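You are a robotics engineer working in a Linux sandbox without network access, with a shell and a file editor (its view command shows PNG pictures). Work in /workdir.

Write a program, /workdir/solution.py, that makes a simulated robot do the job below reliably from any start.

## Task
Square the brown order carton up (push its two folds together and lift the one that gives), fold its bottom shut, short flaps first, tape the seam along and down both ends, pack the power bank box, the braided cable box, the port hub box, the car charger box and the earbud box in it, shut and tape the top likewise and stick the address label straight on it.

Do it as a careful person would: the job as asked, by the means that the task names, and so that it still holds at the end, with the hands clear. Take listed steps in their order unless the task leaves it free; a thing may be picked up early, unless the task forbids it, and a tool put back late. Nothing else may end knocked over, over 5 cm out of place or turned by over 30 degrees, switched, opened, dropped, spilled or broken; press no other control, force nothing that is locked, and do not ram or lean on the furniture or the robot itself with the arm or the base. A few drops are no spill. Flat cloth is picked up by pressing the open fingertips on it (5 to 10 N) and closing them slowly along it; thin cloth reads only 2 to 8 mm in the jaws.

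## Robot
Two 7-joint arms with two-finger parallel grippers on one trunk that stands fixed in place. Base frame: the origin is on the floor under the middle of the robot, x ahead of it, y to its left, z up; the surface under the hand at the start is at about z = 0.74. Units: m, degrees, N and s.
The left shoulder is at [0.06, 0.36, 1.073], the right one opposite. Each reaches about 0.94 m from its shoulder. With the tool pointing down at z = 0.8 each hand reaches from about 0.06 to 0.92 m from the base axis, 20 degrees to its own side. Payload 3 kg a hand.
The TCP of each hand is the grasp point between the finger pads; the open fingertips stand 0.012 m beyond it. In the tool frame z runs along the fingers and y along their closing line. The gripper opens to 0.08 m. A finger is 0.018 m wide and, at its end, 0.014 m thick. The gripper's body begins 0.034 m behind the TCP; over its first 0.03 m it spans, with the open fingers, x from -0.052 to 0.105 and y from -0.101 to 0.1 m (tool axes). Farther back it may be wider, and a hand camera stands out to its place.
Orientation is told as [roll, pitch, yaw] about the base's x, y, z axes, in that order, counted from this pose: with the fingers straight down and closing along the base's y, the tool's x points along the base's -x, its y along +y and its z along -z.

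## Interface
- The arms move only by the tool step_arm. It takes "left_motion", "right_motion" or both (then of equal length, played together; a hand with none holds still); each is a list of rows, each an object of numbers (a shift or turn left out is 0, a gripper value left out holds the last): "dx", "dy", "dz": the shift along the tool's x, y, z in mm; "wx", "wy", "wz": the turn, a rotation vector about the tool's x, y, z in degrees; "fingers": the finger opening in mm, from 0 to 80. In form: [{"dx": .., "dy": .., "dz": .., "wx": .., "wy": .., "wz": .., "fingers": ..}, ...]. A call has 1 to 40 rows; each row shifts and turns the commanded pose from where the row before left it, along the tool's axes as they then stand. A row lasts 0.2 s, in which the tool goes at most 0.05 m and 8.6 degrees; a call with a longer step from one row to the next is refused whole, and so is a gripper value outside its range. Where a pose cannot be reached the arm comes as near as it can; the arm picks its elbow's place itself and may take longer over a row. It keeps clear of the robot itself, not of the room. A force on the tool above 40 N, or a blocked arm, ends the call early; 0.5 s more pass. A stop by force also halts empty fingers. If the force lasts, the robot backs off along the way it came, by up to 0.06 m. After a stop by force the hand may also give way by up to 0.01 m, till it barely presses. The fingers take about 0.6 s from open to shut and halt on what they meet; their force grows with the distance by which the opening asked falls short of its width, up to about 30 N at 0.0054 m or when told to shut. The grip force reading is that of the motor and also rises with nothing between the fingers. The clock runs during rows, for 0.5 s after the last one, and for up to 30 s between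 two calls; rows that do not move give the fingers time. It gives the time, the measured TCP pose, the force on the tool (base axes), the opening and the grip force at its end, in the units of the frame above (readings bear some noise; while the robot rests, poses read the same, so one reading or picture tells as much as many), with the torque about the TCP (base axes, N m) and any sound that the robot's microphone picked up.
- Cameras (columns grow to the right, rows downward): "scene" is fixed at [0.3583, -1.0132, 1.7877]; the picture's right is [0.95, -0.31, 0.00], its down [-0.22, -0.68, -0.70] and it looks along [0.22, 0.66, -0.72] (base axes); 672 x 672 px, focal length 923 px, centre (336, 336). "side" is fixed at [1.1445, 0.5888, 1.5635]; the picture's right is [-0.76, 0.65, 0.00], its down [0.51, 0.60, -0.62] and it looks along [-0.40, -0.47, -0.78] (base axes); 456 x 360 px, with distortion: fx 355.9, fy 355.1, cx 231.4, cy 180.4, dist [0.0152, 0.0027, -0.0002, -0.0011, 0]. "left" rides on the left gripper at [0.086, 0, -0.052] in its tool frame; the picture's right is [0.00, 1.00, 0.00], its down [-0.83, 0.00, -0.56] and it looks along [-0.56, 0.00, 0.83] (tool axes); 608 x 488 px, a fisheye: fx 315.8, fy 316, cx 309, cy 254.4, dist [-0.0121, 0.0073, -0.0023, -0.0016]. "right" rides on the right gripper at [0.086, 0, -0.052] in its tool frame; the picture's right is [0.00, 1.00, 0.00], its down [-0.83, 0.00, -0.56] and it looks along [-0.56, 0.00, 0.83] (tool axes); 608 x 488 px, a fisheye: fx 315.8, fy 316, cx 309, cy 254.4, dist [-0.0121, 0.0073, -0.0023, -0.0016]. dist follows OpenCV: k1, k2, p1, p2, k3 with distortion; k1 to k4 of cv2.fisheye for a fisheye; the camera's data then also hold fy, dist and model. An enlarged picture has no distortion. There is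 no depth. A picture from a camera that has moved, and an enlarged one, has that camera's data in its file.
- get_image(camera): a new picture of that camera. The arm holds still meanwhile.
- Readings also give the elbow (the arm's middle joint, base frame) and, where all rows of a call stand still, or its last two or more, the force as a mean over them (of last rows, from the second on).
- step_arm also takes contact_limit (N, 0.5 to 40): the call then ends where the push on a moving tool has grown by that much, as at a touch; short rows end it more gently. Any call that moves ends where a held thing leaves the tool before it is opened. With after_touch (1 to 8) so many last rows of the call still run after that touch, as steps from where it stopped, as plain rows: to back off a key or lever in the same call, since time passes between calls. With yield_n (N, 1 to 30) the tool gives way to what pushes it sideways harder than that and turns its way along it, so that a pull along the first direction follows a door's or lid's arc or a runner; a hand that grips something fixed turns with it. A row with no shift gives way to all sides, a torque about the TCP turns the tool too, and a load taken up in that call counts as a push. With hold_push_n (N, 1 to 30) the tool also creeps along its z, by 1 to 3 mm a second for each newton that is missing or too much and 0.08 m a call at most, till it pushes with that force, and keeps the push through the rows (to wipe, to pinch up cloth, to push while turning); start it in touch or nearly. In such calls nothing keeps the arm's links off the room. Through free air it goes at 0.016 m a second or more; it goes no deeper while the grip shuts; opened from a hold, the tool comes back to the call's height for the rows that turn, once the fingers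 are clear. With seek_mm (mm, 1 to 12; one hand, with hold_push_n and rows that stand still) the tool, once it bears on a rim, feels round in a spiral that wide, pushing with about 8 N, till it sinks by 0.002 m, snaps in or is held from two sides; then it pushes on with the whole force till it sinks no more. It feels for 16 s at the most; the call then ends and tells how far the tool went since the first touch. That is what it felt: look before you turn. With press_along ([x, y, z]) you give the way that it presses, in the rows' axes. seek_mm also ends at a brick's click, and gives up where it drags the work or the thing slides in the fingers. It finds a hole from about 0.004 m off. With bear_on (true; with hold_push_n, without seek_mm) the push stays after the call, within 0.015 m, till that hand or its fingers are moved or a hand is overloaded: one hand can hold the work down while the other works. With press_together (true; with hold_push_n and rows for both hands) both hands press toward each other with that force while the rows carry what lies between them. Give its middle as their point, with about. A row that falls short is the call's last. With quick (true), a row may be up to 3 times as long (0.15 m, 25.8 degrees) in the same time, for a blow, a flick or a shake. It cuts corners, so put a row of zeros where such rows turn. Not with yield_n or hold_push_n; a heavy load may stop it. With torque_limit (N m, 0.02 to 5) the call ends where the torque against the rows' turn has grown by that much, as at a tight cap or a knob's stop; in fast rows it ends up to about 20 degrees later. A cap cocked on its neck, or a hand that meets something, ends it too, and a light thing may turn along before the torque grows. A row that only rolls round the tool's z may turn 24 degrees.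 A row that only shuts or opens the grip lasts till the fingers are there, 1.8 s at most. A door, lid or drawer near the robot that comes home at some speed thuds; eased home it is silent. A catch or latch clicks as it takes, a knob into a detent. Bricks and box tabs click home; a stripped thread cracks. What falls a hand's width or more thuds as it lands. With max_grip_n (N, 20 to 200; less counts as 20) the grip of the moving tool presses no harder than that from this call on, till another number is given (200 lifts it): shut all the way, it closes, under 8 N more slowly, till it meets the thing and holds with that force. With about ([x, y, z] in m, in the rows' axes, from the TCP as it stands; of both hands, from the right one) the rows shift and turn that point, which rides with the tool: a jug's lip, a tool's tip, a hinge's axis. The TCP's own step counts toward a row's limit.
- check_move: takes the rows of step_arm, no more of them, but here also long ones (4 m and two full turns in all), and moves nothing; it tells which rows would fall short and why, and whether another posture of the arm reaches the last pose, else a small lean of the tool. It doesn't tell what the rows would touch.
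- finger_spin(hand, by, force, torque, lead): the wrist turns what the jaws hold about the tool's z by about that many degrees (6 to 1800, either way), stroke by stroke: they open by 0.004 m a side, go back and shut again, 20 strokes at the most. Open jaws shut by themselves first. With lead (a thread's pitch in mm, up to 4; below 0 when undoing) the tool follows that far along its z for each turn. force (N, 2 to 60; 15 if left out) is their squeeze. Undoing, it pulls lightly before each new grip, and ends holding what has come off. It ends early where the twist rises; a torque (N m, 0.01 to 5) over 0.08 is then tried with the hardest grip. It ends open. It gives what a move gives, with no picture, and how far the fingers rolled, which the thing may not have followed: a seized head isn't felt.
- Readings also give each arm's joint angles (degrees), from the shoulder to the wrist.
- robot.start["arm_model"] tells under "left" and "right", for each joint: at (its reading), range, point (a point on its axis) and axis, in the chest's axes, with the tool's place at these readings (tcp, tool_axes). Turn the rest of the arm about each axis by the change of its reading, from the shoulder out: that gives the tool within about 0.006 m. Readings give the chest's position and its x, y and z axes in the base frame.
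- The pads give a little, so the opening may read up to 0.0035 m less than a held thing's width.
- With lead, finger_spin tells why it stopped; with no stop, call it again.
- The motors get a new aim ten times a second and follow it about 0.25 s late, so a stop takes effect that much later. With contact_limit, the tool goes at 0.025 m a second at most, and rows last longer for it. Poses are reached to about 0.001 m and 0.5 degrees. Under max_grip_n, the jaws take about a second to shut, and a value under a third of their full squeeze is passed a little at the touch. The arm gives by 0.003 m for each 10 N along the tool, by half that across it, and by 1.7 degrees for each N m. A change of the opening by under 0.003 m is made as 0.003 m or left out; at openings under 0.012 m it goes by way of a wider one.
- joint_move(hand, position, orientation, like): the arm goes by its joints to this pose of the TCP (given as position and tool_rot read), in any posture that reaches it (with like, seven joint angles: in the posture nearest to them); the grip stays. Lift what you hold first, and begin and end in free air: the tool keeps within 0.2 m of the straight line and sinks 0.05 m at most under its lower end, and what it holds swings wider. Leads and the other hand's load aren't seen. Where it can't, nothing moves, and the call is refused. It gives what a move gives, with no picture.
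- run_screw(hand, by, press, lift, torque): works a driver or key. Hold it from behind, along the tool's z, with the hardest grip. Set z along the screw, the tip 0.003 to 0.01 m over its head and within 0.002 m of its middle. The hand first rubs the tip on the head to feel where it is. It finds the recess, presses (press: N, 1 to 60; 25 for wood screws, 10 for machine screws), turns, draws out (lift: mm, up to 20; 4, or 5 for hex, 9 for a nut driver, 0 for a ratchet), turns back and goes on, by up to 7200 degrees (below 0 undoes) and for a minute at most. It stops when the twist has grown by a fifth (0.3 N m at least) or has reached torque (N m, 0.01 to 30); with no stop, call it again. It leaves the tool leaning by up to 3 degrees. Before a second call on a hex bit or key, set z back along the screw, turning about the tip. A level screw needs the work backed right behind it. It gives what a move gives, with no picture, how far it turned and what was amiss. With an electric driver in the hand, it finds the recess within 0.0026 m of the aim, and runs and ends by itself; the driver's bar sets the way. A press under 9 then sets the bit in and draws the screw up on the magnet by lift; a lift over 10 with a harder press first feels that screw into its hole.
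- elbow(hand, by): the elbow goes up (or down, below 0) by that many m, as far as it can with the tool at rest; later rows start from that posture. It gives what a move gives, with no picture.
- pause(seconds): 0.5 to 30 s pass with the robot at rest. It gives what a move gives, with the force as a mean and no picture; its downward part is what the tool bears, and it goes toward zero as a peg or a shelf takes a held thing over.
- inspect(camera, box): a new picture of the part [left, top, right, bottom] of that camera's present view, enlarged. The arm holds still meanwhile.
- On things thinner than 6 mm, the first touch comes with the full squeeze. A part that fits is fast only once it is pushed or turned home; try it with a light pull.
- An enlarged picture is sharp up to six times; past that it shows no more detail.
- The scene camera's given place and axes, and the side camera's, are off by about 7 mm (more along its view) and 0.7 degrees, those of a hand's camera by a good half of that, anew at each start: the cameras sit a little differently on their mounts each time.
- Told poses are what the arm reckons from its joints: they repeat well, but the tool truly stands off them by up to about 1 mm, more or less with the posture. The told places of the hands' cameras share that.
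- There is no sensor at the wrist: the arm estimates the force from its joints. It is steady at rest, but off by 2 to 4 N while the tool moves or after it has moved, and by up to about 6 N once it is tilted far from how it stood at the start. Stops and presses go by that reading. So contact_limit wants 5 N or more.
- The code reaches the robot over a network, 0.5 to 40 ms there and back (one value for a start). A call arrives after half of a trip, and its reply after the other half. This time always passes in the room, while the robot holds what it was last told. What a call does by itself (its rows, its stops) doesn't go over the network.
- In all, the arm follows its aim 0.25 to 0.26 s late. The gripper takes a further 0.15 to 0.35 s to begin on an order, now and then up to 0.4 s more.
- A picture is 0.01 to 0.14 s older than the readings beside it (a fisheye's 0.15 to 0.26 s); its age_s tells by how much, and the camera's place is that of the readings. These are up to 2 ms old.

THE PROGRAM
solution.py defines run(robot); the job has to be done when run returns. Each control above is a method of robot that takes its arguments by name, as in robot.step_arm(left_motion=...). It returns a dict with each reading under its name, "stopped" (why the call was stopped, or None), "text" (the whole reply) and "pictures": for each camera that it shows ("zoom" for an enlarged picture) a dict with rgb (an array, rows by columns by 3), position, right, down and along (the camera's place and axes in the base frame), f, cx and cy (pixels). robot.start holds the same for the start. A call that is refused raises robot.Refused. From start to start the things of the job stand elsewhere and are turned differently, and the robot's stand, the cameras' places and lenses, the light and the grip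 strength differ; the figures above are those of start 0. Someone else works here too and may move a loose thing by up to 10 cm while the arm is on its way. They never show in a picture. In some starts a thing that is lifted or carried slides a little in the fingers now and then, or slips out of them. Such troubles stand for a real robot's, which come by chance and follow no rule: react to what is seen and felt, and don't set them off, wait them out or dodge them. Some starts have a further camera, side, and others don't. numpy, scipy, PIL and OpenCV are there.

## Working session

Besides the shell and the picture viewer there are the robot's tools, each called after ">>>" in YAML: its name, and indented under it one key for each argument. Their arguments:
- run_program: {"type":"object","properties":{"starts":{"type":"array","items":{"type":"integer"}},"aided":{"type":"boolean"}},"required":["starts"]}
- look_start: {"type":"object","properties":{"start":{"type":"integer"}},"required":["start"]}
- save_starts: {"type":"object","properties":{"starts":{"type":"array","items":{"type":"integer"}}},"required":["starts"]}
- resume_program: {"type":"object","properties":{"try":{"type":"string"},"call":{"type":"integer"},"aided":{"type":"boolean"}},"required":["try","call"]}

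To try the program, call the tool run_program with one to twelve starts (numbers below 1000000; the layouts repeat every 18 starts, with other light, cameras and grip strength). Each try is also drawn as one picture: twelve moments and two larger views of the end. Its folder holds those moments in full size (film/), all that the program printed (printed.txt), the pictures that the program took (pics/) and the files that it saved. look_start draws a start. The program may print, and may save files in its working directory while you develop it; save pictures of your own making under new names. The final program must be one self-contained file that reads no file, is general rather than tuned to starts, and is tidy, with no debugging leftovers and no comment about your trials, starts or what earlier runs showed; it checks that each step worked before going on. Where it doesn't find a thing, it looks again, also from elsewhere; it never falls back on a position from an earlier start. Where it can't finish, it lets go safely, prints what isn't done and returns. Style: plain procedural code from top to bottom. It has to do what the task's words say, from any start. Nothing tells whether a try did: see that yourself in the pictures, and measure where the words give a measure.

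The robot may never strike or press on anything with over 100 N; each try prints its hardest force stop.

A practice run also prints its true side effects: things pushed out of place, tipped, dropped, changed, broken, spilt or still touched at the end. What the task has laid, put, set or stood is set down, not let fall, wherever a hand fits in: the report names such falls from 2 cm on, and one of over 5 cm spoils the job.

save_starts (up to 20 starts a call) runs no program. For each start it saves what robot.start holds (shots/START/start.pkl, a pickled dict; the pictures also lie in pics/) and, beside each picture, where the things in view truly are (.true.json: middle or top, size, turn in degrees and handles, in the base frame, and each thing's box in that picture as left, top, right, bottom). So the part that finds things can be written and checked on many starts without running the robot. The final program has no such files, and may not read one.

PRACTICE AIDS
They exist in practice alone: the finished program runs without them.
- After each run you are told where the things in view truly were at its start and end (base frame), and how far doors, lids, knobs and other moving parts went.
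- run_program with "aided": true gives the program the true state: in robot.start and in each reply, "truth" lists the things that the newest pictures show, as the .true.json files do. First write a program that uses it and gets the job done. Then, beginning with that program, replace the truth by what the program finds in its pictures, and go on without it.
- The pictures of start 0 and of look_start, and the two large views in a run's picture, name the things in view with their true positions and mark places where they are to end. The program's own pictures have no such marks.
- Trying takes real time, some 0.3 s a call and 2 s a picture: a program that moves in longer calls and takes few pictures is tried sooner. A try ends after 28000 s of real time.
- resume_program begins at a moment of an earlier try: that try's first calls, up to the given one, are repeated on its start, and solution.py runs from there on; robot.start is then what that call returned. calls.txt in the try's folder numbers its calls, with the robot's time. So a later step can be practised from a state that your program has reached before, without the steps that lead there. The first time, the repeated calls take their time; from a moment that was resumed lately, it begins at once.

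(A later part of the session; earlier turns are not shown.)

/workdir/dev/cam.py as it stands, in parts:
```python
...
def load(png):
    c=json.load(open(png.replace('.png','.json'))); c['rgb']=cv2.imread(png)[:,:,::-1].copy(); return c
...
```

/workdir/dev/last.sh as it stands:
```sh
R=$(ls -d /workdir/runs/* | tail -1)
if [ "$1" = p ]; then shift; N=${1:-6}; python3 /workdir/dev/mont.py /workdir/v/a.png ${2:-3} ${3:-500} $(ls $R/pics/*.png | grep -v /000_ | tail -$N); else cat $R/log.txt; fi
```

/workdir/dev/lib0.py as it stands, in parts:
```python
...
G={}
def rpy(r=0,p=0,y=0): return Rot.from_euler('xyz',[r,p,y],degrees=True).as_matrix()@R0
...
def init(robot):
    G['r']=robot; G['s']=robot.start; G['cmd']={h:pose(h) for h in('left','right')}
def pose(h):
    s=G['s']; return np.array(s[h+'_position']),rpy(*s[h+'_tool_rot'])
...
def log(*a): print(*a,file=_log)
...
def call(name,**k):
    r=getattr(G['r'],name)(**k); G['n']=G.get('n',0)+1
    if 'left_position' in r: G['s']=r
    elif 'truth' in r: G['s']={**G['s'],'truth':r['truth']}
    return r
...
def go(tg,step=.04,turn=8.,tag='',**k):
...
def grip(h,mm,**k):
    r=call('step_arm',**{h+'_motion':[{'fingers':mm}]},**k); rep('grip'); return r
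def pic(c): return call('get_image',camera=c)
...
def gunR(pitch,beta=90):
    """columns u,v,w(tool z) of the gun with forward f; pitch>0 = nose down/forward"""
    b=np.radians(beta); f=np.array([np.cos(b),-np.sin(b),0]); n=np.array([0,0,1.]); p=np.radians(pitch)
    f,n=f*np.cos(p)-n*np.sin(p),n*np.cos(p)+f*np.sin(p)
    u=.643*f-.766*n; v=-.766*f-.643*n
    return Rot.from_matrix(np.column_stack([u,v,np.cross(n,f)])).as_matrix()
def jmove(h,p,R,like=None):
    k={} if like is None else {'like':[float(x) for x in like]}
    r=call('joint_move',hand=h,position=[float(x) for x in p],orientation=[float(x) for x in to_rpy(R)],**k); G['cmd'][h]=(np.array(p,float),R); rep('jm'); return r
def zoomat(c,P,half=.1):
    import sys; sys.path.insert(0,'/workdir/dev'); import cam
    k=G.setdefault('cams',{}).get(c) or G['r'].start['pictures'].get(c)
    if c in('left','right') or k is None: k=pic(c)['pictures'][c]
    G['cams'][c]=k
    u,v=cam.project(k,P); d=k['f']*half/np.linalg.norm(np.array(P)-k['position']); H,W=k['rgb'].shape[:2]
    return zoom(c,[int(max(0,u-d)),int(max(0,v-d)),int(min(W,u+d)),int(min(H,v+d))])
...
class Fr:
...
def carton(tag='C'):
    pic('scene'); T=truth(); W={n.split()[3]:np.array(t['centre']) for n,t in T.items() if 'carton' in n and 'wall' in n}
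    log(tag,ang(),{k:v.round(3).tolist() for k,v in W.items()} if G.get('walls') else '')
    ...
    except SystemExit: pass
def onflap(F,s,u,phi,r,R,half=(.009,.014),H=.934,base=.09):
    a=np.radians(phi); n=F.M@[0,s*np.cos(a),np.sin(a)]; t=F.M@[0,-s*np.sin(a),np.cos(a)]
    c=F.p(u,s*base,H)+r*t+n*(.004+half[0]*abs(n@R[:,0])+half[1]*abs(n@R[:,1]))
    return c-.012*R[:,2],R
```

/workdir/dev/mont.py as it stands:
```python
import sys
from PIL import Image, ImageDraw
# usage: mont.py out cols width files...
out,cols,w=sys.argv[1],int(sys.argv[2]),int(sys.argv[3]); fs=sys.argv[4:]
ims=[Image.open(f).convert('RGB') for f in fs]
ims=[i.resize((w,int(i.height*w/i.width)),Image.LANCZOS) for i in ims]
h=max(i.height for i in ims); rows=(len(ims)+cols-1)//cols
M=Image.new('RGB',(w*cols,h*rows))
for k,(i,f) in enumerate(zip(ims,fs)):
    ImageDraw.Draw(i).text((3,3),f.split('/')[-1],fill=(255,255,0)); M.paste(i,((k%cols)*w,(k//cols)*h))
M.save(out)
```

View /workdir/v/a.png

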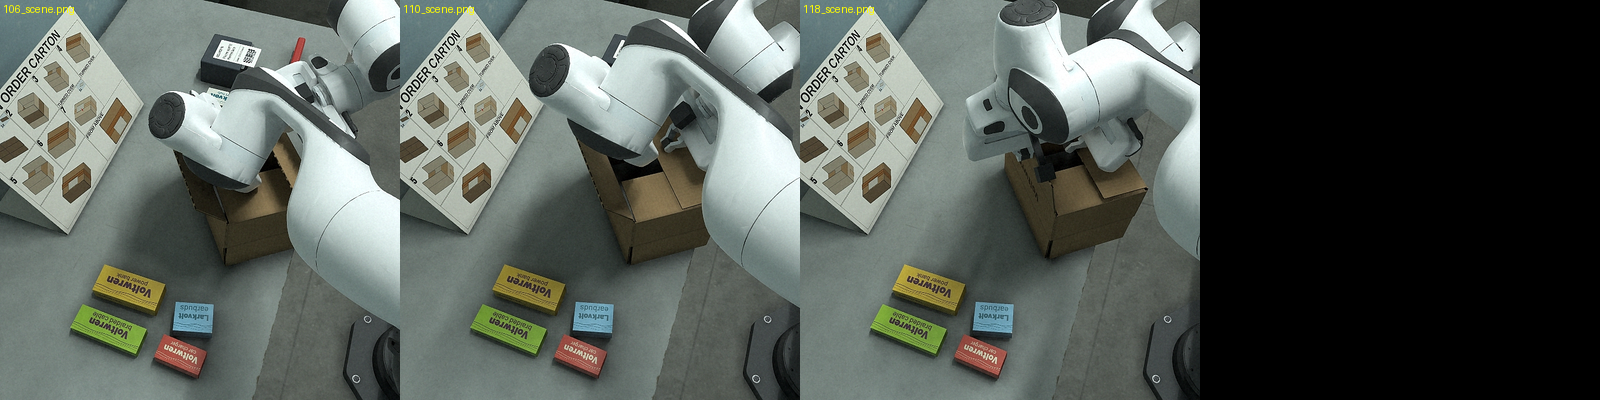

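```bash
cd /workdir; sed -i 's/half=(.009,.014),H=.934/half=(.009,.014),H=.931/' dev/lib0.py; cat > dev/e1.py <<'E'
def main(robot):
    init(robot)
    F=Fr((.668,.008),53)
    def fr(phi,r,lean,u=.01): return onflap(F,-1,u,phi,r,F.R((0,-1),(0,-lean)))
    go({'right':[fr(60,.07,65),fr(68,.07,60)]},step=.005)
    p,R=pose('left'); go({'left':(p+.02*F.w+[0,0,.09],None)},step=.02)
    go({'right':[fr(80,.07,55),fr(90,.07,55),fr(96,.07,55)]},step=.005); carton()
    def bk(phi,r,lean): return onflap(F,1,-.035,phi,r,F.R((-1,0),(0,lean)))
    a=bk(-50,.07,-20)
    go({'left':[(F.p(-.035,.1,1.06),F.R((-1,0)),0),(F.p(-.035,.185,1.03),a[1]),(F.p(-.035,.185,a[0][2]),a[1]),a]},step=.02)
    for x in ((-35,.07,-15),(-15,.07,-10),(5,.07,-5),(25,.07,0),(45,.068,5),(65,.068,10),(80,.068,15),(93,.068,20)):
        go({'left':[bk(*x)]},step=.008)
    call('pause',seconds=10); carton()
    go({'left':[bk(60,.07,5),bk(35,.09,0)],'right':[fr(60,.07,45),fr(35,.09,45)]},step=.02); carton()
    go({'right':(F.p(.1,-.22,1.05),F.R((0,-1))),'left':(F.p(-.06,0,1.04),F.R((-1,0)),80)})
    go({'left':[(F.p(-.06,0,.98),None),(F.p(-.06,0,.943),None)]},step=.01); carton()
E
cat dev/lib0.py dev/e1.py > solution.py
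```

```text
(no output)
```

>>> resume_program:
  try: "036_start11"
  call: 77
  aided: true

```text
start 11: the program ran to its end; ended at 181 s after 19 calls; force stops 0; side effects: none; picture: runs/038_start11/film.png
truly, at the start (base frame, m): brown order carton middle [0.73, 0.09, 0.742], turned -90.0 degrees; power bank box middle [0.825, 0.285, 0.758], turned 1.0 degrees; brown order carton inside top [0.685, 0.09, 0.833], turned -90.0 degrees; braided cable box middle [0.83, 0.372, 0.753], turned -1.0 degrees; port hub box middle [0.81, -0.28, 0.754], turned 1.0 degrees; car charger box middle [0.68, 0.372, 0.758], turned -2.0 degrees; earbud box middle [0.685, 0.285, 0.759], turned 2.0 degrees; address label middle [0.815, -0.405, 0.815], turned -90.0 degrees; brown order carton left bottom flap middle [0.638, 0.13, 0.749], turned to 0.0 degrees (shut 90.0, open 0.0); brown order carton back bottom flap middle [0.634, -0.09, 0.752], turned to 0.0 degrees (shut 90.0, open 0.0); brown order carton right bottom flap middle [0.638, -0.13, 0.745], turned to -0.0 degrees (shut 90.0, open 0.0); brown order carton front bottom flap middle [0.634, 0.09, 0.742], turned to 0.0 degrees (shut 90.0, open 0.0); brown order carton back wall middle [0.73, -0.09, 0.752], turned to 178.0 degrees (shut 90.0, open 0.0); brown order carton left wall middle [0.73, 0.13, 0.749], turned to 2.0 degrees (shut 90.0, open 0.0); brown order carton back top flap middle [0.826, -0.09, 0.752], turned to 0.0 degrees (shut 90.0, open 0.0); red tape gun middle [0.646, -0.416, 0.769], turned 92.0 degrees
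truly, at the end (base frame, m): brown order carton middle [0.586, -0.056, 0.881], turned -52.0 degrees; power bank box middle [0.825, 0.285, 0.758], turned 1.0 degrees; braided cable box middle [0.83, 0.372, 0.753], turned -1.0 degrees; port hub box middle [0.81, -0.28, 0.754], turned 1.0 degrees; car charger box middle [0.68, 0.372, 0.758], turned -2.0 degrees; earbud box middle [0.681, 0.299, 0.759], turned 16.0 degrees; address label middle [0.815, -0.405, 0.815], turned -90.0 degrees; brown order carton front bottom flap middle [0.615, -0.033, 0.96], turned to 53.0 degrees (shut 90.0, open 0.0); brown order carton back bottom flap middle [0.706, 0.031, 0.961], turned to 51.4 degrees (shut 90.0, open 0.0); brown order carton left bottom flap middle [0.605, 0.066, 0.929], turned to 88.9 degrees (shut 90.0, open 0.0); brown order carton right bottom flap middle [0.714, -0.068, 0.929], turned to 88.9 degrees (shut 90.0, open 0.0); brown order carton back wall middle [0.734, 0.054, 0.881], turned to 91.9 degrees (shut 90.0, open 0.0); brown order carton left wall middle [0.578, 0.103, 0.881], turned to 88.1 degrees (shut 90.0, open 0.0); brown order carton right wall middle [0.742, -0.104, 0.881], turned to 88.1 degrees (shut 90.0, open 0.0); brown order carton front top flap middle [0.587, -0.055, 0.785], turned to 1.4 degrees (shut 90.0, open 0.0); brown order carton back top flap middle [0.734, 0.054, 0.785], turned to 0.1 degrees (shut 90.0, open 0.0)
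truly, parts that move: brown order carton left bottom flap turns from 90 (shut) to 0 (open) degrees: 0 at the start, 0 to 90.6 on the way, 88.9 at the end; brown order carton back bottom flap turns from 90 (shut) to 0 (open) degrees: 0 at the start, -38.1 to 88.3 on the way, 51.4 at the end; brown order carton right bottom flap turns from 90 (shut) to 0 (open) degrees: -0 at the start, -0 to 94.8 on the way, 88.9 at the end; brown order carton front bottom flap turns from 90 (shut) to 0 (open) degrees: 0 at the start, 0 to 90.3 on the way, 53 at the end; brown order carton back wall turns from 90 (shut) to 0 (open) degrees: 178 at the start, 91.9 to 178 on the way, 91.9 at the end; brown order carton left wall turns from 90 (shut) to 0 (open) degrees: 2 at the start, 2 to 88.1 on the way, 88.1 at the end; brown order carton back top flap turns from 90 (shut) to 0 (open) degrees: 0 at the start, -4.6 to 4.1 on the way, 0.1 at the end; brown order carton right wall turns from 90 (shut) to 0 (open) degrees: 87.9 at the start, 87.9 to 88.1 on the way, 88.1 at the end
```

```bash
cd /workdir; sh dev/last.sh; tail -1 runs/038*/calls.txt; sh dev/last.sh p 4 4 400
```

```text
#1 [] t=149.4 stop=None bB=-38.1 bT=2.9 bW=92.1 fB=65.8 lB=90.6 lW=87.9 rB=94.8 rT=-0.0 rW=87.9 C=[0.594, -0.047, 0.881] y-52.0 t90
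    l [0.6956, -0.0095, 0.9304] [-15.9, 34.9, 36.9] F [-0.2, 2.7, 5.1] w 0.0796 0.0
    r [0.6444, -0.0228, 0.9749] [-0.8, -60.3, 37.7] F [0.4, -2.5, 8.1] w 0.0 20.2
#2 [] t=151.1 stop=None bB=-38.1 bW=92.1 fB=66.9 fT=1.7 lB=89.2 lW=87.9 rB=87.6 rT=-0.0 rW=87.9 C=[0.594, -0.048, 0.881] y-52.0 t90
    l [0.71, 0.002, 1.019] [-16.0, 35.0, 36.8] F [-0.4, 2.6, -0.3] w 0.0796 0.0
    r [0.6446, -0.0225, 0.9737] [-0.6, -60.2, 37.5] F [-0.2, -1.8, 7.2] w 0.0 21.0
#3 [] t=153.2 stop=None bB=-38.1 bW=92.1 fB=90.3 fT=0.3 lB=90.0 lW=87.9 rB=90.0 rW=87.9 C=[0.596, -0.046, 0.881] y-52.0 t90
    l [0.71, 0.0019, 1.019] [-16.1, 35.0, 36.8] F [-0.6, 3.3, -0.2] w 0.0796 0.0
    r [0.6526, -0.0165, 0.9475] [-0.3, -55.2, 37.4] F [-1.0, -1.1, 12.5] w 0.0 20.1
C bB=-38.1 bW=92.1 fB=90.3 fT=0.3 lB=90.0 lW=87.9 rB=90.0 rW=87.9 C=[0.596, -0.046, 0.881] y-52.0 t90 
#5 [] t=158.3 stop=None bB=-23.0 bT=-4.3 bW=92.1 fB=90.3 fT=8.7 lB=90.0 lW=87.9 rB=90.0 rW=87.9 C=[0.585, -0.055, 0.88] y-52.0 t90
    l [0.7653, 0.1266, 0.9924] [19.1, -0.7, -52.5] F [9.0, 7.2, 23.9] w 0.0 20.2
    r [0.65, -0.018, 0.9469] [-0.1, -54.8, 37.4] F [-7.3, -3.7, 12.2] w 0.0 20.6
#6 [] t=159.2 stop=None bB=-17.1 bT=-4.6 bW=92.1 fB=90.3 fT=9.0 lB=90.0 lW=87.9 rB=90.0 rW=87.9 C=[0.585, -0.055, 0.88] y-52.0 t90
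    l [0.7565, 0.1198, 0.993] [14.6, -0.2, -53.0] F [3.0, -0.2, 5.3] w 0.0 20.3
    r [0.6521, -0.0162, 0.9469] [-0.3, -55.1, 37.4] F [-3.0, 0.0, 12.0] w 0.0 20.3
#7 [] t=160.4 stop=None bB=-9.0 bT=-1.9 bW=92.1 fB=90.3 fT=8.6 lB=90.0 lW=87.9 rB=90.0 rW=87.9 C=[0.585, -0.055, 0.881] y-52.0 t90
    l [0.7431, 0.1093, 1.0048] [9.8, -0.2, -52.8] F [1.5, 1.3, 2.1] w 0.0 20.3
    r [0.6525, -0.0158, 0.947] [-0.3, -55.2, 37.4] F [-1.8, 0.6, 11.3] w 0.0 20.6
#8 [] t=161.5 stop=None bB=-0.2 bT=-1.7 bW=92.1 fB=90.3 fT=8.7 lB=90.0 lW=87.9 rB=90.0 rW=87.9 C=[0.585, -0.055, 0.881] y-52.0 t90
    l [0.7265, 0.096, 1.0125] [4.9, -0.1, -52.9] F [0.8, 0.9, 0.6] w 0.0 20.9
    r [0.6524, -0.0157, 0.947] [-0.2, -55.2, 37.4] F [-2.1, 0.9, 11.2] w 0.0 20.1
#9 [] t=162.8 stop=None bB=14.7 bT=-1.3 bW=92.1 fB=90.3 fT=8.9 lB=90.0 lW=87.9 rB=90.0 rW=87.9 C=[0.585, -0.055, 0.881] y-52.0 t90
    l [0.7067, 0.082, 1.0107] [0.0, -0.2, -52.6] F [1.9, 4.6, -0.5] w 0.0 19.9
    r [0.652, -0.0158, 0.947] [-0.2, -55.2, 37.4] F [-3.4, 0.3, 12.2] w 0.0 20.3
#10 [] t=164.1 stop=None bB=35.9 bW=92.1 fB=90.3 fT=9.2 lB=90.0 lW=87.9 rB=90.0 rW=87.9 C=[0.584, -0.056, 0.88] y-52.0 t90
    l [0.688, 0.068, 0.9992] [-5.1, -0.2, -52.7] F [3.5, 3.9, 2.0] w 0.0 20.2
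    r [0.6514, -0.0161, 0.9468] [-0.2, -55.1, 37.4] F [-4.1, -1.4, 13.0] w 0.0 19.8
#11 [] t=165.4 stop=None bB=59.1 bW=92.1 fB=90.3 fT=9.4 lB=90.0 lW=87.9 rB=90.0 rW=87.9 C=[0.584, -0.056, 0.88] y-52.0 t90
    l [0.6735, 0.0564, 0.978] [-10.1, -0.2, -52.6] F [3.2, 4.9, 3.2] w 0.0 20.0
    r [0.6514, -0.0162, 0.9467] [-0.2, -55.1, 37.4] F [-4.0, -1.1, 12.6] w 0.0 20.5
#12 [] t=166.5 stop=None bB=74.1 bW=92.1 fB=90.3 fT=9.4 lB=90.0 lW=87.9 rB=90.0 rW=87.9 C=[0.584, -0.056, 0.88] y-52.0 t90
    l [0.6685, 0.0521, 0.9606] [-15.0, -0.2, -52.9] F [2.3, 4.7, 5.4] w 0.0 20.1
    r [0.6517, -0.0161, 0.9467] [-0.2, -55.1, 37.4] F [-3.5, -0.4, 12.3] w 0.0 20.2
#13 [] t=167.4 stop=None bB=87.4 bW=92.1 fB=90.3 fT=9.4 lB=90.0 lW=87.9 rB=90.0 rW=87.9 C=[0.584, -0.056, 0.88] y-52.0 t90
    l [0.6679, 0.0516, 0.9508] [-19.9, -0.2, -52.9] F [1.4, 6.4, 7.3] w 0.0 19.9
    r [0.6518, -0.016, 0.9467] [-0.3, -55.2, 37.4] F [-3.2, -0.3, 12.4] w 0.0 20.4
C bB=88.3 bT=-1.2 bW=92.1 fB=90.3 fT=9.4 lB=90.0 lW=87.9 rB=90.0 rW=87.9 C=[0.584, -0.056, 0.88] y-52.0 t90 
#16 [] t=179.5 stop=None bB=51.4 bT=0.1 bW=91.9 fB=53.0 fT=1.4 lB=88.9 lW=88.1 rB=88.9 rW=88.1 C=[0.586, -0.056, 0.881] y-52.0 t90
    l [0.6873, 0.0662, 1.0238] [-0.3, -0.1, -52.7] F [0.8, 0.8, 0.0] w 0.0 20.5
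    r [0.6338, -0.0298, 1.0137] [-0.1, -45.1, 37.0] F [0.6, -0.6, 0.7] w 0.0 20.8
C bB=51.4 bT=0.1 bW=91.9 fB=53.0 fT=1.4 lB=88.9 lW=88.1 rB=88.9 rW=88.1 C=[0.586, -0.056, 0.881] y-52.0 t90 
#18 [] t=180.6 stop=None bB=51.4 bT=0.1 bW=91.9 fB=53.0 fT=1.4 lB=88.9 lW=88.1 rB=88.9 rW=88.1 C=[0.586, -0.056, 0.881] y-52.0 t90
    l [0.6679, 0.0626, 1.0285] [-0.2, -0.1, -52.7] F [1.3, 0.9, -0.2] w 0.0796 0.0
    r [0.6133, -0.073, 1.023] [-0.3, -33.8, 37.3] F [-0.1, 0.5, 2.3] w 0.0 20.3
     ['right hand out of reach, approached as far as the arm can: row 2 (row 2: joint 5, 6 at its end (1 is at the shoulder); short by 0.016 m and 4.0 degrees)']
ABORT bB=51.4 bT=0.1 bW=91.9 fB=53.0 fT=1.4 lB=88.9 lW=88.1 rB=88.9 rW=88.1 C=[0.586, -0.056, 0.881] y-52.0 t90 
96 180.6 s get_image
```

View /workdir/v/a.png

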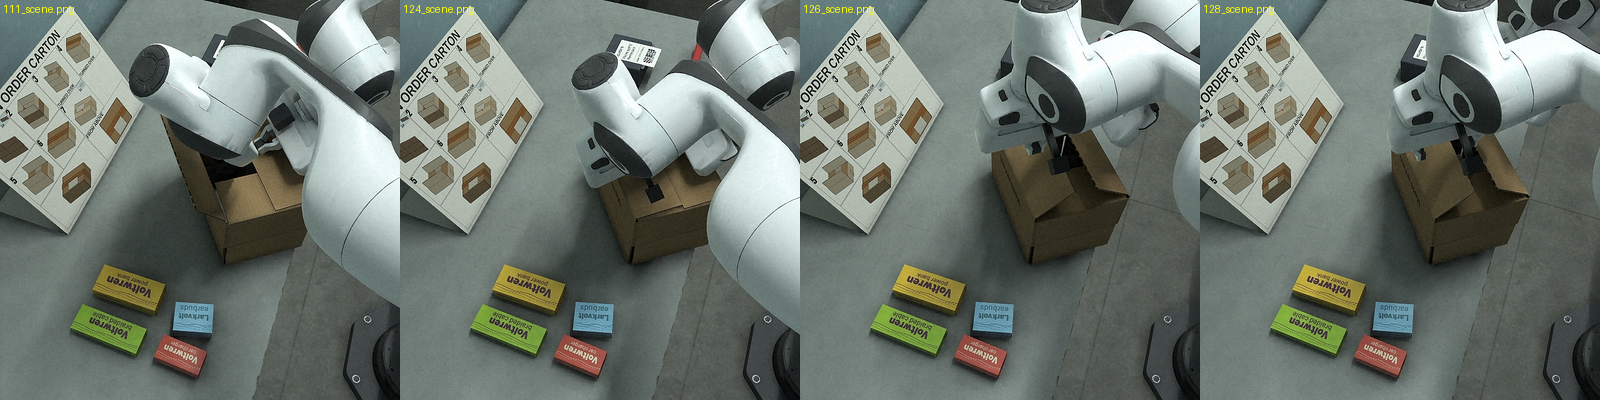

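```bash
cd /workdir; python3 - <<'E'
import json,glob
f=glob.glob('shots/11/**/*scene.true.json',recursive=True)[0]
T=json.load(open(f)); T=T.get('things',T) if isinstance(T,dict) else T
for t in T:
    if 'gun' in t['name'] or 'label' in t['name']: print(t)
E
cat runs/013_start11/log.txt | head -30; ls runs/013_start11/pics runs/012_start11/pics | grep png | head -40
```

```text
{'name': 'address label', 'centre': [0.815, -0.405, 0.815], 'size': [0.076, 0.114, 0.0], 'yaw': -90.0, 'tilt': 0, 'foot_top_z': [0.814, 0.816], 'box': [358, 67, 439, 114]}
{'name': 'red tape gun', 'centre': [0.646, -0.416, 0.769], 'size': [0.307, 0.125, 0.058], 'yaw': 92.0, 'tilt': 0, 'foot_top_z': [0.74, 0.798], 'handles': [[0.667, -0.509, 0.769]], 'box': [438, 63, 538, 204]}
#1 [] t=3.1 stop=None bB=0.0 bT=0.0 bW=178.0 rB=-0.0 C=[0.73, 0.09, 0.742] y-90.0 t0
    r [0.6647, -0.4596, 0.8686] [0.2, 0.1, 92.0] F [-0.2, -2.6, 2.3] w 0.045 0.1 q [-7, 26, -2, 113, 1, 40, -102]
#2 [] t=4.4 stop=None bB=0.0 bT=0.0 bW=178.0 rB=-0.0 C=[0.73, 0.09, 0.742] y-90.0 t0
    r [0.665, -0.4596, 0.7999] [0.1, 0.2, 91.9] F [-1.1, 0.8, -0.6] w 0.045 0.0 q [-7, 34, -1, 112, 1, 32, -102]
#3 [] t=6.1 stop=stopped in row 6 (right hand): the force on the tool changed by as much as was asked; the  bB=0.0 bT=0.0 bW=178.0 rB=-0.0 C=[0.73, 0.09, 0.742] y-90.0 t0
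    r [0.665, -0.4599, 0.7792] [0.0, 0.1, 91.9] F [-3.1, -1.0, 0.9] w 0.045 0.0 q [-8, 37, -1, 111, 1, 30, -102]
#4 [grip] t=7.7 stop=None bB=0.0 bT=0.0 bW=178.0 rB=-0.0 C=[0.73, 0.09, 0.742] y-90.0 t0
    r [0.6648, -0.4599, 0.7791] [0.0, 0.1, 91.9] F [-2.2, -1.0, 0.0] w 0.022 25.8 q [-8, 37, -1, 111, 1, 30, -102]
#5 [] t=9.8 stop=None bB=0.0 bW=178.0 rB=-0.0 C=[0.73, 0.09, 0.742] y-90.0 t0
    r [0.6646, -0.4586, 0.969] [-0.1, 0.6, 91.9] F [-0.5, -0.4, -3.0] w 0.022 26.1 q [-8, 17, 0, 111, 0, 51, -100]
#6 [jm] t=16.1 stop=None bB=0.0 bT=0.0 bW=178.0 fT=0.0 lT=0.0 lW=2.0 rB=-0.0 C=[0.73, 0.09, 0.742] y-90.0 t0
    r [0.7541, -0.0537, 1.003] [89.8, 59.9, -45.2] F [0.0, -1.5, -2.2] w 0.022 26.0 q [9, 30, 11, 105, 144, 48, -11]
{'name': 'red tape gun', 'centre': [0.787, -0.072, 0.974], 'size': [0.307, 0.125, 0.058], 'yaw': -44.0, 'tilt': 90, 'foot_top_z': [0.81, 1.138], 'handles': [[0.743, -0.029, 1.046]]}
#8 [] t=19.4 stop=None bT=0.0 bW=178.0 fB=0.0 fT=0.0 lB=0.0 lT=0.0 lW=2.0 C=[0.73, 0.09, 0.742] y-90.0 t0
    r [0.7542, -0.054, 1.0033] [89.8, 60.0, -45.2] F [-0.7, -1.5, -2.3] w 0.022 26.2 q [9, 30, 11, 105, 144, 48, -11]
#11 [] t=20.6 stop=None bT=0.0 bW=178.0 fB=0.0 fT=0.0 lB=0.0 lT=0.0 lW=2.0 C=[0.73, 0.09, 0.742] y-90.0 t0
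    r [0.7541, -0.0539, 0.9539] [89.9, 60.0, -45.0] F [-2.7, -0.4, -3.8] w 0.022 26.0 q [8, 36, 11, 104, 145, 52, -14]
#12 [] t=23.1 stop=stopped in row 10 (right hand): the force on the tool changed by as much as was asked; the bT=0.3 bW=178.0 fB=-0.0 fT=0.0 lB=0.0 lT=0.0 lW=2.0 C=[0.73, 0.09, 0.746] y-90.0 t2
    r [0.7542, -0.0535, 0.9401] [90.3, 59.4, -44.7] F [-1.9, -1.3, -2.1] w 0.022 25.8 q [9, 37, 11, 104, 145, 53, -15]
000_left.png
000_right.png
000_scene.png
000_side.png
006_right.png
010_right.png
011_scene.png
014_scene.png
016_left.png
000_left.png
000_right.png
000_scene.png
000_side.png
009_scene.png
011_left.png
012_zoom.png
016_left.png
017_zoom.png
```

```bash
cd /workdir; cat >> dev/lib0.py <<'E'
RO=np.array([.186,.032,.010]); FL=np.diag([-1.,-1,1])
def gun(roller,pitch,beta): R=gunR(pitch,beta); return roller-R@RO,R@FL
E
cat > dev/e1.py <<'E'
def main(robot):
    init(robot); G['q']=1
    F=Fr((.659,-.001),52)
    go({'right':(pose('right')[0]-.05*F.w+.1*F.u+[0,0,.03],F.R((0,-1),(0,-50))),'left':(F.p(-.09,0,1.04),F.R((-1,0),(-25,0)),80)})
    jmove('right',[.6647,-.4596,.95],rpy(0,0,92),[-7,26,-2,113,1,40,-102])
    go({'left':[(F.p(-.09,0,.98),None),(F.p(-.09,0,.944),None)]},step=.01); carton()
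    go({'right':[([.6647,-.4596,.82],None,45),([.6647,-.4596,.781],None)]},step=.02)
    grip('right',0)
    go({'right':([.6647,-.4596,1.0],None)})
    jmove('right',*gun(F.p(.19,0,.98),50,52),[-20,38,35,95,121,40,42])
    pic('scene'); zoomat('scene',F.p(.19,0,.98),.12); pic('right')
E
cat dev/lib0.py dev/e1.py > solution.py
```

```text
(no output)
```

>>> resume_program:
  try: "038_start11"
  call: 96
  aided: true

```text
start 11: the program crashed; ended at 195 s after 8 calls; force stops 0; side effects: order carton back bottom is still touched; order carton front bottom is still touched; order gun is still touched; picture: runs/039_start11/film.png
truly, at the start (base frame, m): brown order carton middle [0.73, 0.09, 0.742], turned -90.0 degrees; power bank box middle [0.825, 0.285, 0.758], turned 1.0 degrees; brown order carton inside top [0.685, 0.09, 0.833], turned -90.0 degrees; braided cable box middle [0.83, 0.372, 0.753], turned -1.0 degrees; port hub box middle [0.81, -0.28, 0.754], turned 1.0 degrees; car charger box middle [0.68, 0.372, 0.758], turned -2.0 degrees; earbud box middle [0.685, 0.285, 0.759], turned 2.0 degrees; address label middle [0.815, -0.405, 0.815], turned -90.0 degrees; brown order carton left bottom flap middle [0.638, 0.13, 0.749], turned to 0.0 degrees (shut 90.0, open 0.0); brown order carton back bottom flap middle [0.634, -0.09, 0.752], turned to 0.0 degrees (shut 90.0, open 0.0); brown order carton right bottom flap middle [0.638, -0.13, 0.745], turned to -0.0 degrees (shut 90.0, open 0.0); brown order carton front bottom flap middle [0.634, 0.09, 0.742], turned to 0.0 degrees (shut 90.0, open 0.0); brown order carton back wall middle [0.73, -0.09, 0.752], turned to 178.0 degrees (shut 90.0, open 0.0); brown order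 carton left wall middle [0.73, 0.13, 0.749], turned to 2.0 degrees (shut 90.0, open 0.0); brown order carton back top flap middle [0.826, -0.09, 0.752], turned to 0.0 degrees (shut 90.0, open 0.0); red tape gun middle [0.646, -0.416, 0.769], turned 92.0 degrees
truly, at the end (base frame, m): brown order carton middle [0.587, -0.055, 0.881], turned -52.0 degrees; power bank box middle [0.825, 0.285, 0.758], turned 1.0 degrees; brown order carton inside top [0.659, 0.002, 0.926], turned -52.0 degrees; braided cable box middle [0.83, 0.372, 0.753], turned -1.0 degrees; port hub box middle [0.81, -0.28, 0.754], turned 1.0 degrees; car charger box middle [0.68, 0.372, 0.758], turned -2.0 degrees; earbud box middle [0.681, 0.299, 0.759], turned 16.0 degrees; address label middle [0.815, -0.405, 0.815], turned -90.0 degrees; brown order carton left bottom flap middle [0.606, 0.067, 0.928], turned to 89.7 degrees (shut 90.0, open 0.0); red tape gun middle [0.645, -0.417, 0.987], turned 92.0 degrees; brown order carton left wall middle [0.579, 0.103, 0.881], turned to 87.9 degrees (shut 90.0, open 0.0); brown order carton front bottom flap middle [0.623, -0.026, 0.932], turned to 90.0 degrees (shut 90.0, open 0.0); brown order carton back bottom flap middle [0.699, 0.026, 0.932], turned to 90.0 degrees (shut 90.0, open 0.0); brown order carton back wall middle [0.735, 0.054, 0.881], turned to 92.1 degrees (shut 90.0, open 0.0); brown order carton left top flap middle [0.579, 0.103, 0.789], turned to 0.0 degrees (shut 90.0, open 0.0); brown order carton right bottom flap middle [0.716, -0.067, 0.928], turned to 89.7 degrees (shut 90.0, open 0.0)
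truly, parts that move: brown order carton left bottom flap turns from 90 (shut) to 0 (open) degrees: 0 at the start, 0 to 90.6 on the way, 89.7 at the end; brown order carton back bottom flap turns from 90 (shut) to 0 (open) degrees: 0 at the start, -38.1 to 90 on the way, 90 at the end; brown order carton right bottom flap turns from 90 (shut) to 0 (open) degrees: -0 at the start, -0 to 94.8 on the way, 89.7 at the end; brown order carton front bottom flap turns from 90 (shut) to 0 (open) degrees: 0 at the start, 0 to 90.3 on the way, 90 at the end; brown order carton back wall turns from 90 (shut) to 0 (open) degrees: 178 at the start, 91.9 to 178 on the way, 92.1 at the end; brown order carton left wall turns from 90 (shut) to 0 (open) degrees: 2 at the start, 2 to 88.1 on the way, 87.9 at the end; brown order carton back top flap turns from 90 (shut) to 0 (open) degrees: 0 at the start, -4.6 to 4.1 on the way, 0.1 at the end; brown order carton right wall turns from 90 (shut) to 0 (open) degrees: 87.9 at the start, 87.9 to 88.1 on the way, 88.1 at the end
Traceback (most recent call last):
  File "solution.py", line 144, in run
    try: main(robot)
         ~~~~^^^^^^^
  File "solution.py", line 161, in main
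    jmove('right',*gun(F.p(.19,0,.98),50,52),[-20,38,35,95,121,40,42])
    ~~~~~^^^^^^^^^^^^^^^^^^^^^^^^^^^^^^^^^^^^^^^^^^^^^^^^^^^^^^^^^^^^^
  File "solution.py", line 109, in jmove
    r=call('joint_move',hand=h,position=[float(x) for x in p],orientation=[float(x) for x in to_rpy(R)],**k); G['cmd'][h]=(np.array(p,float),R); rep('jm'); return r
  File "solution.py", line 44, in call
    r=getattr(G['r'],name)(**k); G['n']=G.get('n',0)+1
Refused: it found no way there; nothing moved
```

```bash
cd /workdir; sh dev/last.sh; tail -1 runs/039*/calls.txt; sh dev/last.sh p 3 3 560
```

```text
#1 [] t=182.7 stop=None bB=51.4 bW=91.9 fB=53.0 fT=1.4 lB=88.9 lT=0.0 lW=88.1 rB=88.9 rW=88.1 C=[0.586, -0.056, 0.881] y-52.0 t90
    l [0.6049, 0.0708, 1.0405] [0.0, -25.1, -52.3] F [-1.1, 2.8, 0.7] w 0.0796 0.0 q [-45, 17, 73, 125, -10, 27, -20]
    r [0.6354, -0.183, 1.0532] [0.0, -49.5, 37.8] F [-0.9, 0.5, 1.4] w 0.0 20.2 q [-49, 27, 72, 107, 164, -17, -195]
#2 [jm] t=187.2 stop=None bB=51.4 bW=91.9 fB=53.0 lB=88.9 lT=0.0 lW=88.1 rB=88.9 C=[0.586, -0.056, 0.881] y-52.0 t90
    l [0.6046, 0.071, 1.0404] [0.0, -25.1, -52.3] F [0.0, 2.2, 0.9] w 0.0796 0.0 q [-45, 17, 73, 125, -10, 27, -20]
    r [0.6644, -0.4597, 0.9501] [0.0, 0.2, 92.0] F [-1.3, -1.4, -0.6] w 0.0 20.6 q [-10, 18, 0, 112, 0, 49, -100]
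#3 [] t=189.7 stop=None bB=89.9 bW=92.1 fB=90.0 fT=0.7 lB=89.7 lT=0.0 lW=87.9 rB=89.7 C=[0.587, -0.055, 0.881] y-52.0 t90
    l [0.6051, 0.0703, 0.9489] [0.1, -25.3, -52.4] F [-1.0, 2.2, 13.2] w 0.0785 0.0 q [-28, 24, 53, 127, -22, 16, -13]
    r [0.6643, -0.4596, 0.9501] [-0.1, 0.2, 92.1] F [-1.6, -1.5, 0.0] w 0.0 20.4 q [-10, 18, 0, 112, 0, 49, -101]
C bB=89.9 bW=92.1 fB=90.0 lB=89.7 lT=0.0 lW=87.9 rB=89.7 C=[0.587, -0.055, 0.881] y-52.0 t90 
#5 [] t=192.1 stop=None bB=90.0 bW=92.1 fB=90.0 lB=89.7 lT=0.0 lW=87.9 rB=89.7 C=[0.587, -0.055, 0.881] y-52.0 t90
    l [0.6052, 0.0704, 0.9488] [0.1, -25.3, -52.4] F [-0.8, 2.1, 13.1] w 0.0785 0.0 q [-28, 24, 53, 127, -21, 16, -13]
    r [0.665, -0.4598, 0.7812] [0.0, 0.2, 92.1] F [-0.3, 0.8, 1.3] w 0.0454 0.1 q [-8, 37, 0, 111, 0, 31, -101]
#6 [grip] t=193.2 stop=None bB=90.0 bW=92.1 fB=90.0 lB=89.7 lT=0.0 lW=87.9 rB=89.7 C=[0.587, -0.055, 0.881] y-52.0 t90
    l [0.6052, 0.0704, 0.9488] [0.1, -25.3, -52.4] F [-0.7, 2.2, 13.0] w 0.0785 0.0 q [-28, 24, 53, 127, -21, 16, -13]
    r [0.6643, -0.4596, 0.7809] [0.0, 0.2, 92.1] F [-0.5, 0.4, 0.9] w 0.022 26.1 q [-8, 37, 0, 112, 0, 30, -101]
#7 [] t=194.9 stop=None bB=90.0 bW=92.1 fB=90.0 lB=89.7 lT=0.0 lW=87.9 rB=89.7 C=[0.587, -0.055, 0.881] y-52.0 t90
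    l [0.6053, 0.0704, 0.9488] [0.0, -25.3, -52.4] F [0.1, 1.9, 12.0] w 0.0785 0.0 q [-28, 24, 53, 127, -21, 16, -13]
    r [0.6638, -0.4602, 0.9993] [-0.1, 0.6, 92.1] F [-0.4, 0.7, -3.9] w 0.022 26.0 q [-9, 14, 0, 109, 0, 55, -100]
103 194.9 s step_arm
```

View /workdir/v/a.png

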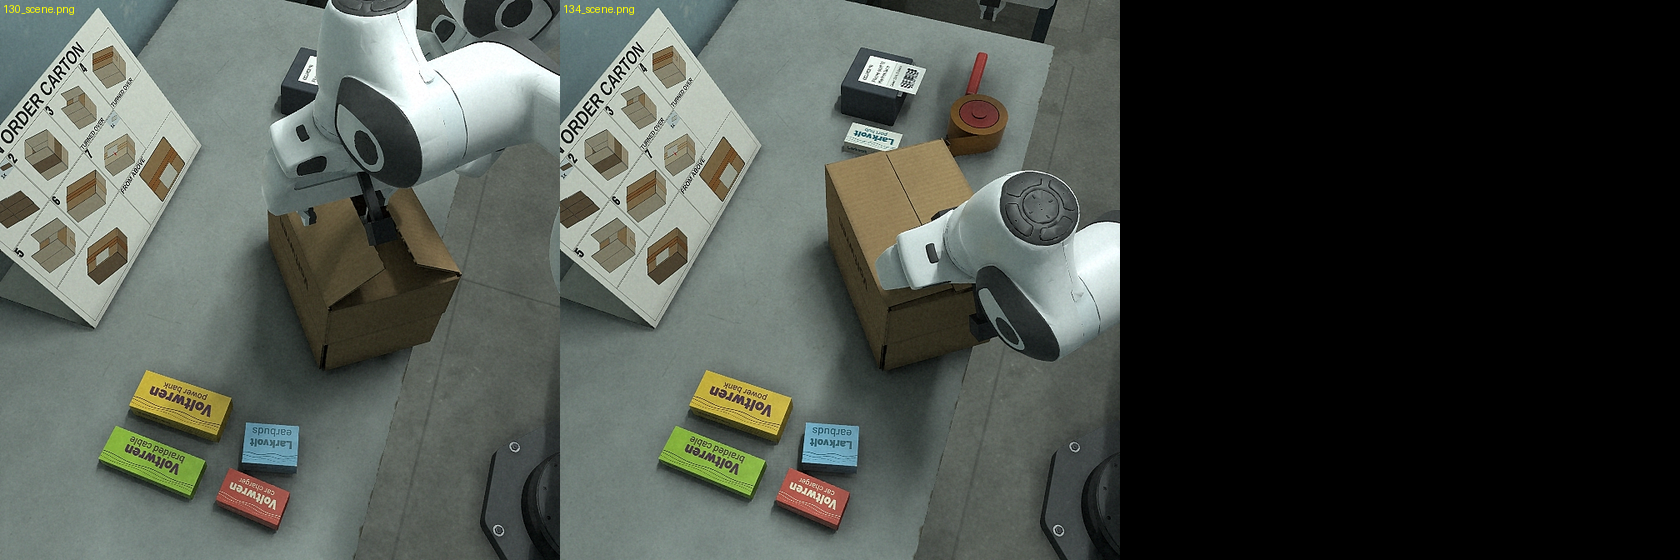

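```bash
cd /workdir; cat > dev/e1.py <<'E'
def main(robot):
    init(robot); G['q']=1; G['hands']=['right']
    F=Fr((.659,.002),52)
    go({'right':[([.66,-.36,1.1],rpy(0,0,20)),([.66,-.3,1.12],rpy(0,0,-40))]})
    p,R=gun(F.p(.2,0,.96),45,52); log(p)
    jmove('right',p,R,[-20,38,35,95,121,40,42])
    pic('scene'); zoomat('scene',F.p(.19,0,.98),.12)
    go({'right':gun(F.p(.175,0,.875),55,52)},step=.02)
    go({'right':gun(F.p(.135,0,.875),55,52)},step=.004,contact_limit=6); carton()
    zoomat('scene',F.p(.13,0,.93),.12); pic('right')
E
cat dev/lib0.py dev/e1.py > solution.py
```

```text
(no output)
```

>>> resume_program:
  try: "039_start11"
  call: 103
  aided: true

```text
start 11: the program ran to its end; ended at 207 s after 10 calls; force stops 0; side effects: order carton back bottom is still touched; order carton front bottom is still touched; picture: runs/040_start11/film.png
truly, at the start (base frame, m): brown order carton middle [0.73, 0.09, 0.742], turned -90.0 degrees; power bank box middle [0.825, 0.285, 0.758], turned 1.0 degrees; brown order carton inside top [0.685, 0.09, 0.833], turned -90.0 degrees; braided cable box middle [0.83, 0.372, 0.753], turned -1.0 degrees; port hub box middle [0.81, -0.28, 0.754], turned 1.0 degrees; car charger box middle [0.68, 0.372, 0.758], turned -2.0 degrees; earbud box middle [0.685, 0.285, 0.759], turned 2.0 degrees; address label middle [0.815, -0.405, 0.815], turned -90.0 degrees; brown order carton left bottom flap middle [0.638, 0.13, 0.749], turned to 0.0 degrees (shut 90.0, open 0.0); brown order carton back bottom flap middle [0.634, -0.09, 0.752], turned to 0.0 degrees (shut 90.0, open 0.0); brown order carton right bottom flap middle [0.638, -0.13, 0.745], turned to -0.0 degrees (shut 90.0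, open 0.0); brown order carton front bottom flap middle [0.634, 0.09, 0.742], turned to 0.0 degrees (shut 90.0, open 0.0); brown order carton back wall middle [0.73, -0.09, 0.752], turned to 178.0 degrees (shut 90.0, open 0.0); brown order carton left wall middle [0.73, 0.13, 0.749], turned to 2.0 degrees (shut 90.0, open 0.0); brown order carton back top flap middle [0.826, -0.09, 0.752], turned to 0.0 degrees (shut 90.0, open 0.0); red tape gun middle [0.646, -0.416, 0.769], turned 92.0 degrees
truly, at the end (base frame, m): brown order carton middle [0.587, -0.055, 0.881], turned -52.0 degrees; power bank box middle [0.825, 0.285, 0.758], turned 1.0 degrees; brown order carton inside top [0.659, 0.002, 0.926], turned -52.0 degrees; braided cable box middle [0.83, 0.372, 0.753], turned -1.0 degrees; port hub box middle [0.81, -0.28, 0.754], turned 1.0 degrees; car charger box middle [0.68, 0.372, 0.758], turned -2.0 degrees; earbud box middle [0.681, 0.299, 0.759], turned 16.0 degrees; address label middle [0.815, -0.405, 0.815], turned -90.0 degrees; brown order carton left bottom flap middle [0.606, 0.066, 0.928], turned to 89.7 degrees (shut 90.0, open 0.0); brown order carton left wall middle [0.579, 0.103, 0.881], turned to 87.9 degrees (shut 90.0, open 0.0); brown order carton front bottom flap middle [0.623, -0.026, 0.935], turned to 86.6 degrees (shut 90.0, open 0.0); brown order carton back bottom flap middle [0.699, 0.026, 0.935], turned to 86.2 degrees (shut 90.0, open 0.0); brown order carton back wall middle [0.735, 0.054, 0.881], turned to 92.1 degrees (shut 90.0, open 0.0); brown order carton left top flap middle [0.579, 0.103, 0.789], turned to 0.0 degrees (shut 90.0, open 0.0); brown order carton right bottom flap middle [0.715, -0.067, 0.928], turned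 to 89.7 degrees (shut 90.0, open 0.0); brown order carton right wall middle [0.743, -0.104, 0.881], turned to 87.9 degrees (shut 90.0, open 0.0)
truly, parts that move: brown order carton left bottom flap turns from 90 (shut) to 0 (open) degrees: 0 at the start, 0 to 89.7 on the way, 89.7 at the end; brown order carton back bottom flap turns from 90 (shut) to 0 (open) degrees: 0 at the start, 0 to 90 on the way, 86.2 at the end; brown order carton right bottom flap turns from 90 (shut) to 0 (open) degrees: -0 at the start, -0 to 89.7 on the way, 89.7 at the end; brown order carton front bottom flap turns from 90 (shut) to 0 (open) degrees: 0 at the start, 0 to 90 on the way, 86.6 at the end; brown order carton back wall turns from 90 (shut) to 0 (open) degrees: 178 at the start, 91.9 to 178 on the way, 92.1 at the end; brown order carton left wall turns from 90 (shut) to 0 (open) degrees: 2 at the start, 2 to 88.1 on the way, 87.9 at the end; brown order carton back top flap turns from 90 (shut) to 0 (open) degrees: 0 at the start, 0 to 0.8 on the way, 0.8 at the end; brown order carton right wall turns from 90 (shut) to 0 (open) degrees: 88.1 at the start, 87.9 to 88.1 on the way, 87.9 at the end
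```

```bash
cd /workdir; sh dev/last.sh; tail -1 runs/040*/calls.txt; sh dev/last.sh p 5 3 560
```

```text
#1 [] t=198.9 stop=None bB=86.1 bT=0.8 bW=92.1 fB=86.5 fT=0.7 lB=89.7 lT=0.0 lW=87.9 rB=89.7 C=[0.587, -0.055, 0.881] y-52.0 t90
    r [0.6603, -0.2997, 1.1205] [0.2, -0.1, -40.1] F [-1.6, 0.1, 0.9] w 0.0 20.1 q [9, 7, -4, 101, 0, 70, 45]
[ 0.8038 -0.1996  1.1425]
#2 [jm] t=202.6 stop=None bB=86.1 bT=0.8 bW=92.1 fB=86.5 fT=0.7 lB=89.7 lT=0.0 lW=87.9 rB=89.7 C=[0.587, -0.055, 0.881] y-52.0 t90
    r [0.8033, -0.1993, 1.1431] [-88.3, 85.0, 129.9] F [-1.4, 0.8, -1.0] w 0.0 19.0 q [-21, 22, 33, 100, 128, 35, 36]
#6 [] t=204.2 stop=None bB=86.2 bW=92.1 fB=86.6 lB=89.7 lT=0.0 lW=87.9 rB=89.7 rW=87.9 C=[0.587, -0.055, 0.881] y-52.0 t90
    r [0.8073, -0.2042, 1.0462] [-91.2, 75.2, 126.9] F [-0.8, -0.4, 0.4] w 0.0 20.0 q [-23, 32, 34, 102, 131, 41, 35]
#7 [] t=206.7 stop=None bB=86.2 bW=92.1 fB=86.6 lB=89.7 lT=0.0 lW=87.9 rB=89.7 rW=87.9 C=[0.587, -0.055, 0.881] y-52.0 t90
    r [0.7826, -0.1725, 1.0467] [-90.9, 75.2, 127.2] F [-0.9, -1.7, 0.5] w 0.0 20.2 q [-22, 29, 35, 106, 137, 41, 30]
C bB=86.2 bW=92.1 fB=86.6 lB=89.7 lT=0.0 lW=87.9 rB=89.7 rW=87.9 C=[0.587, -0.055, 0.881] y-52.0 t90 
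113 206.7 s get_image
```

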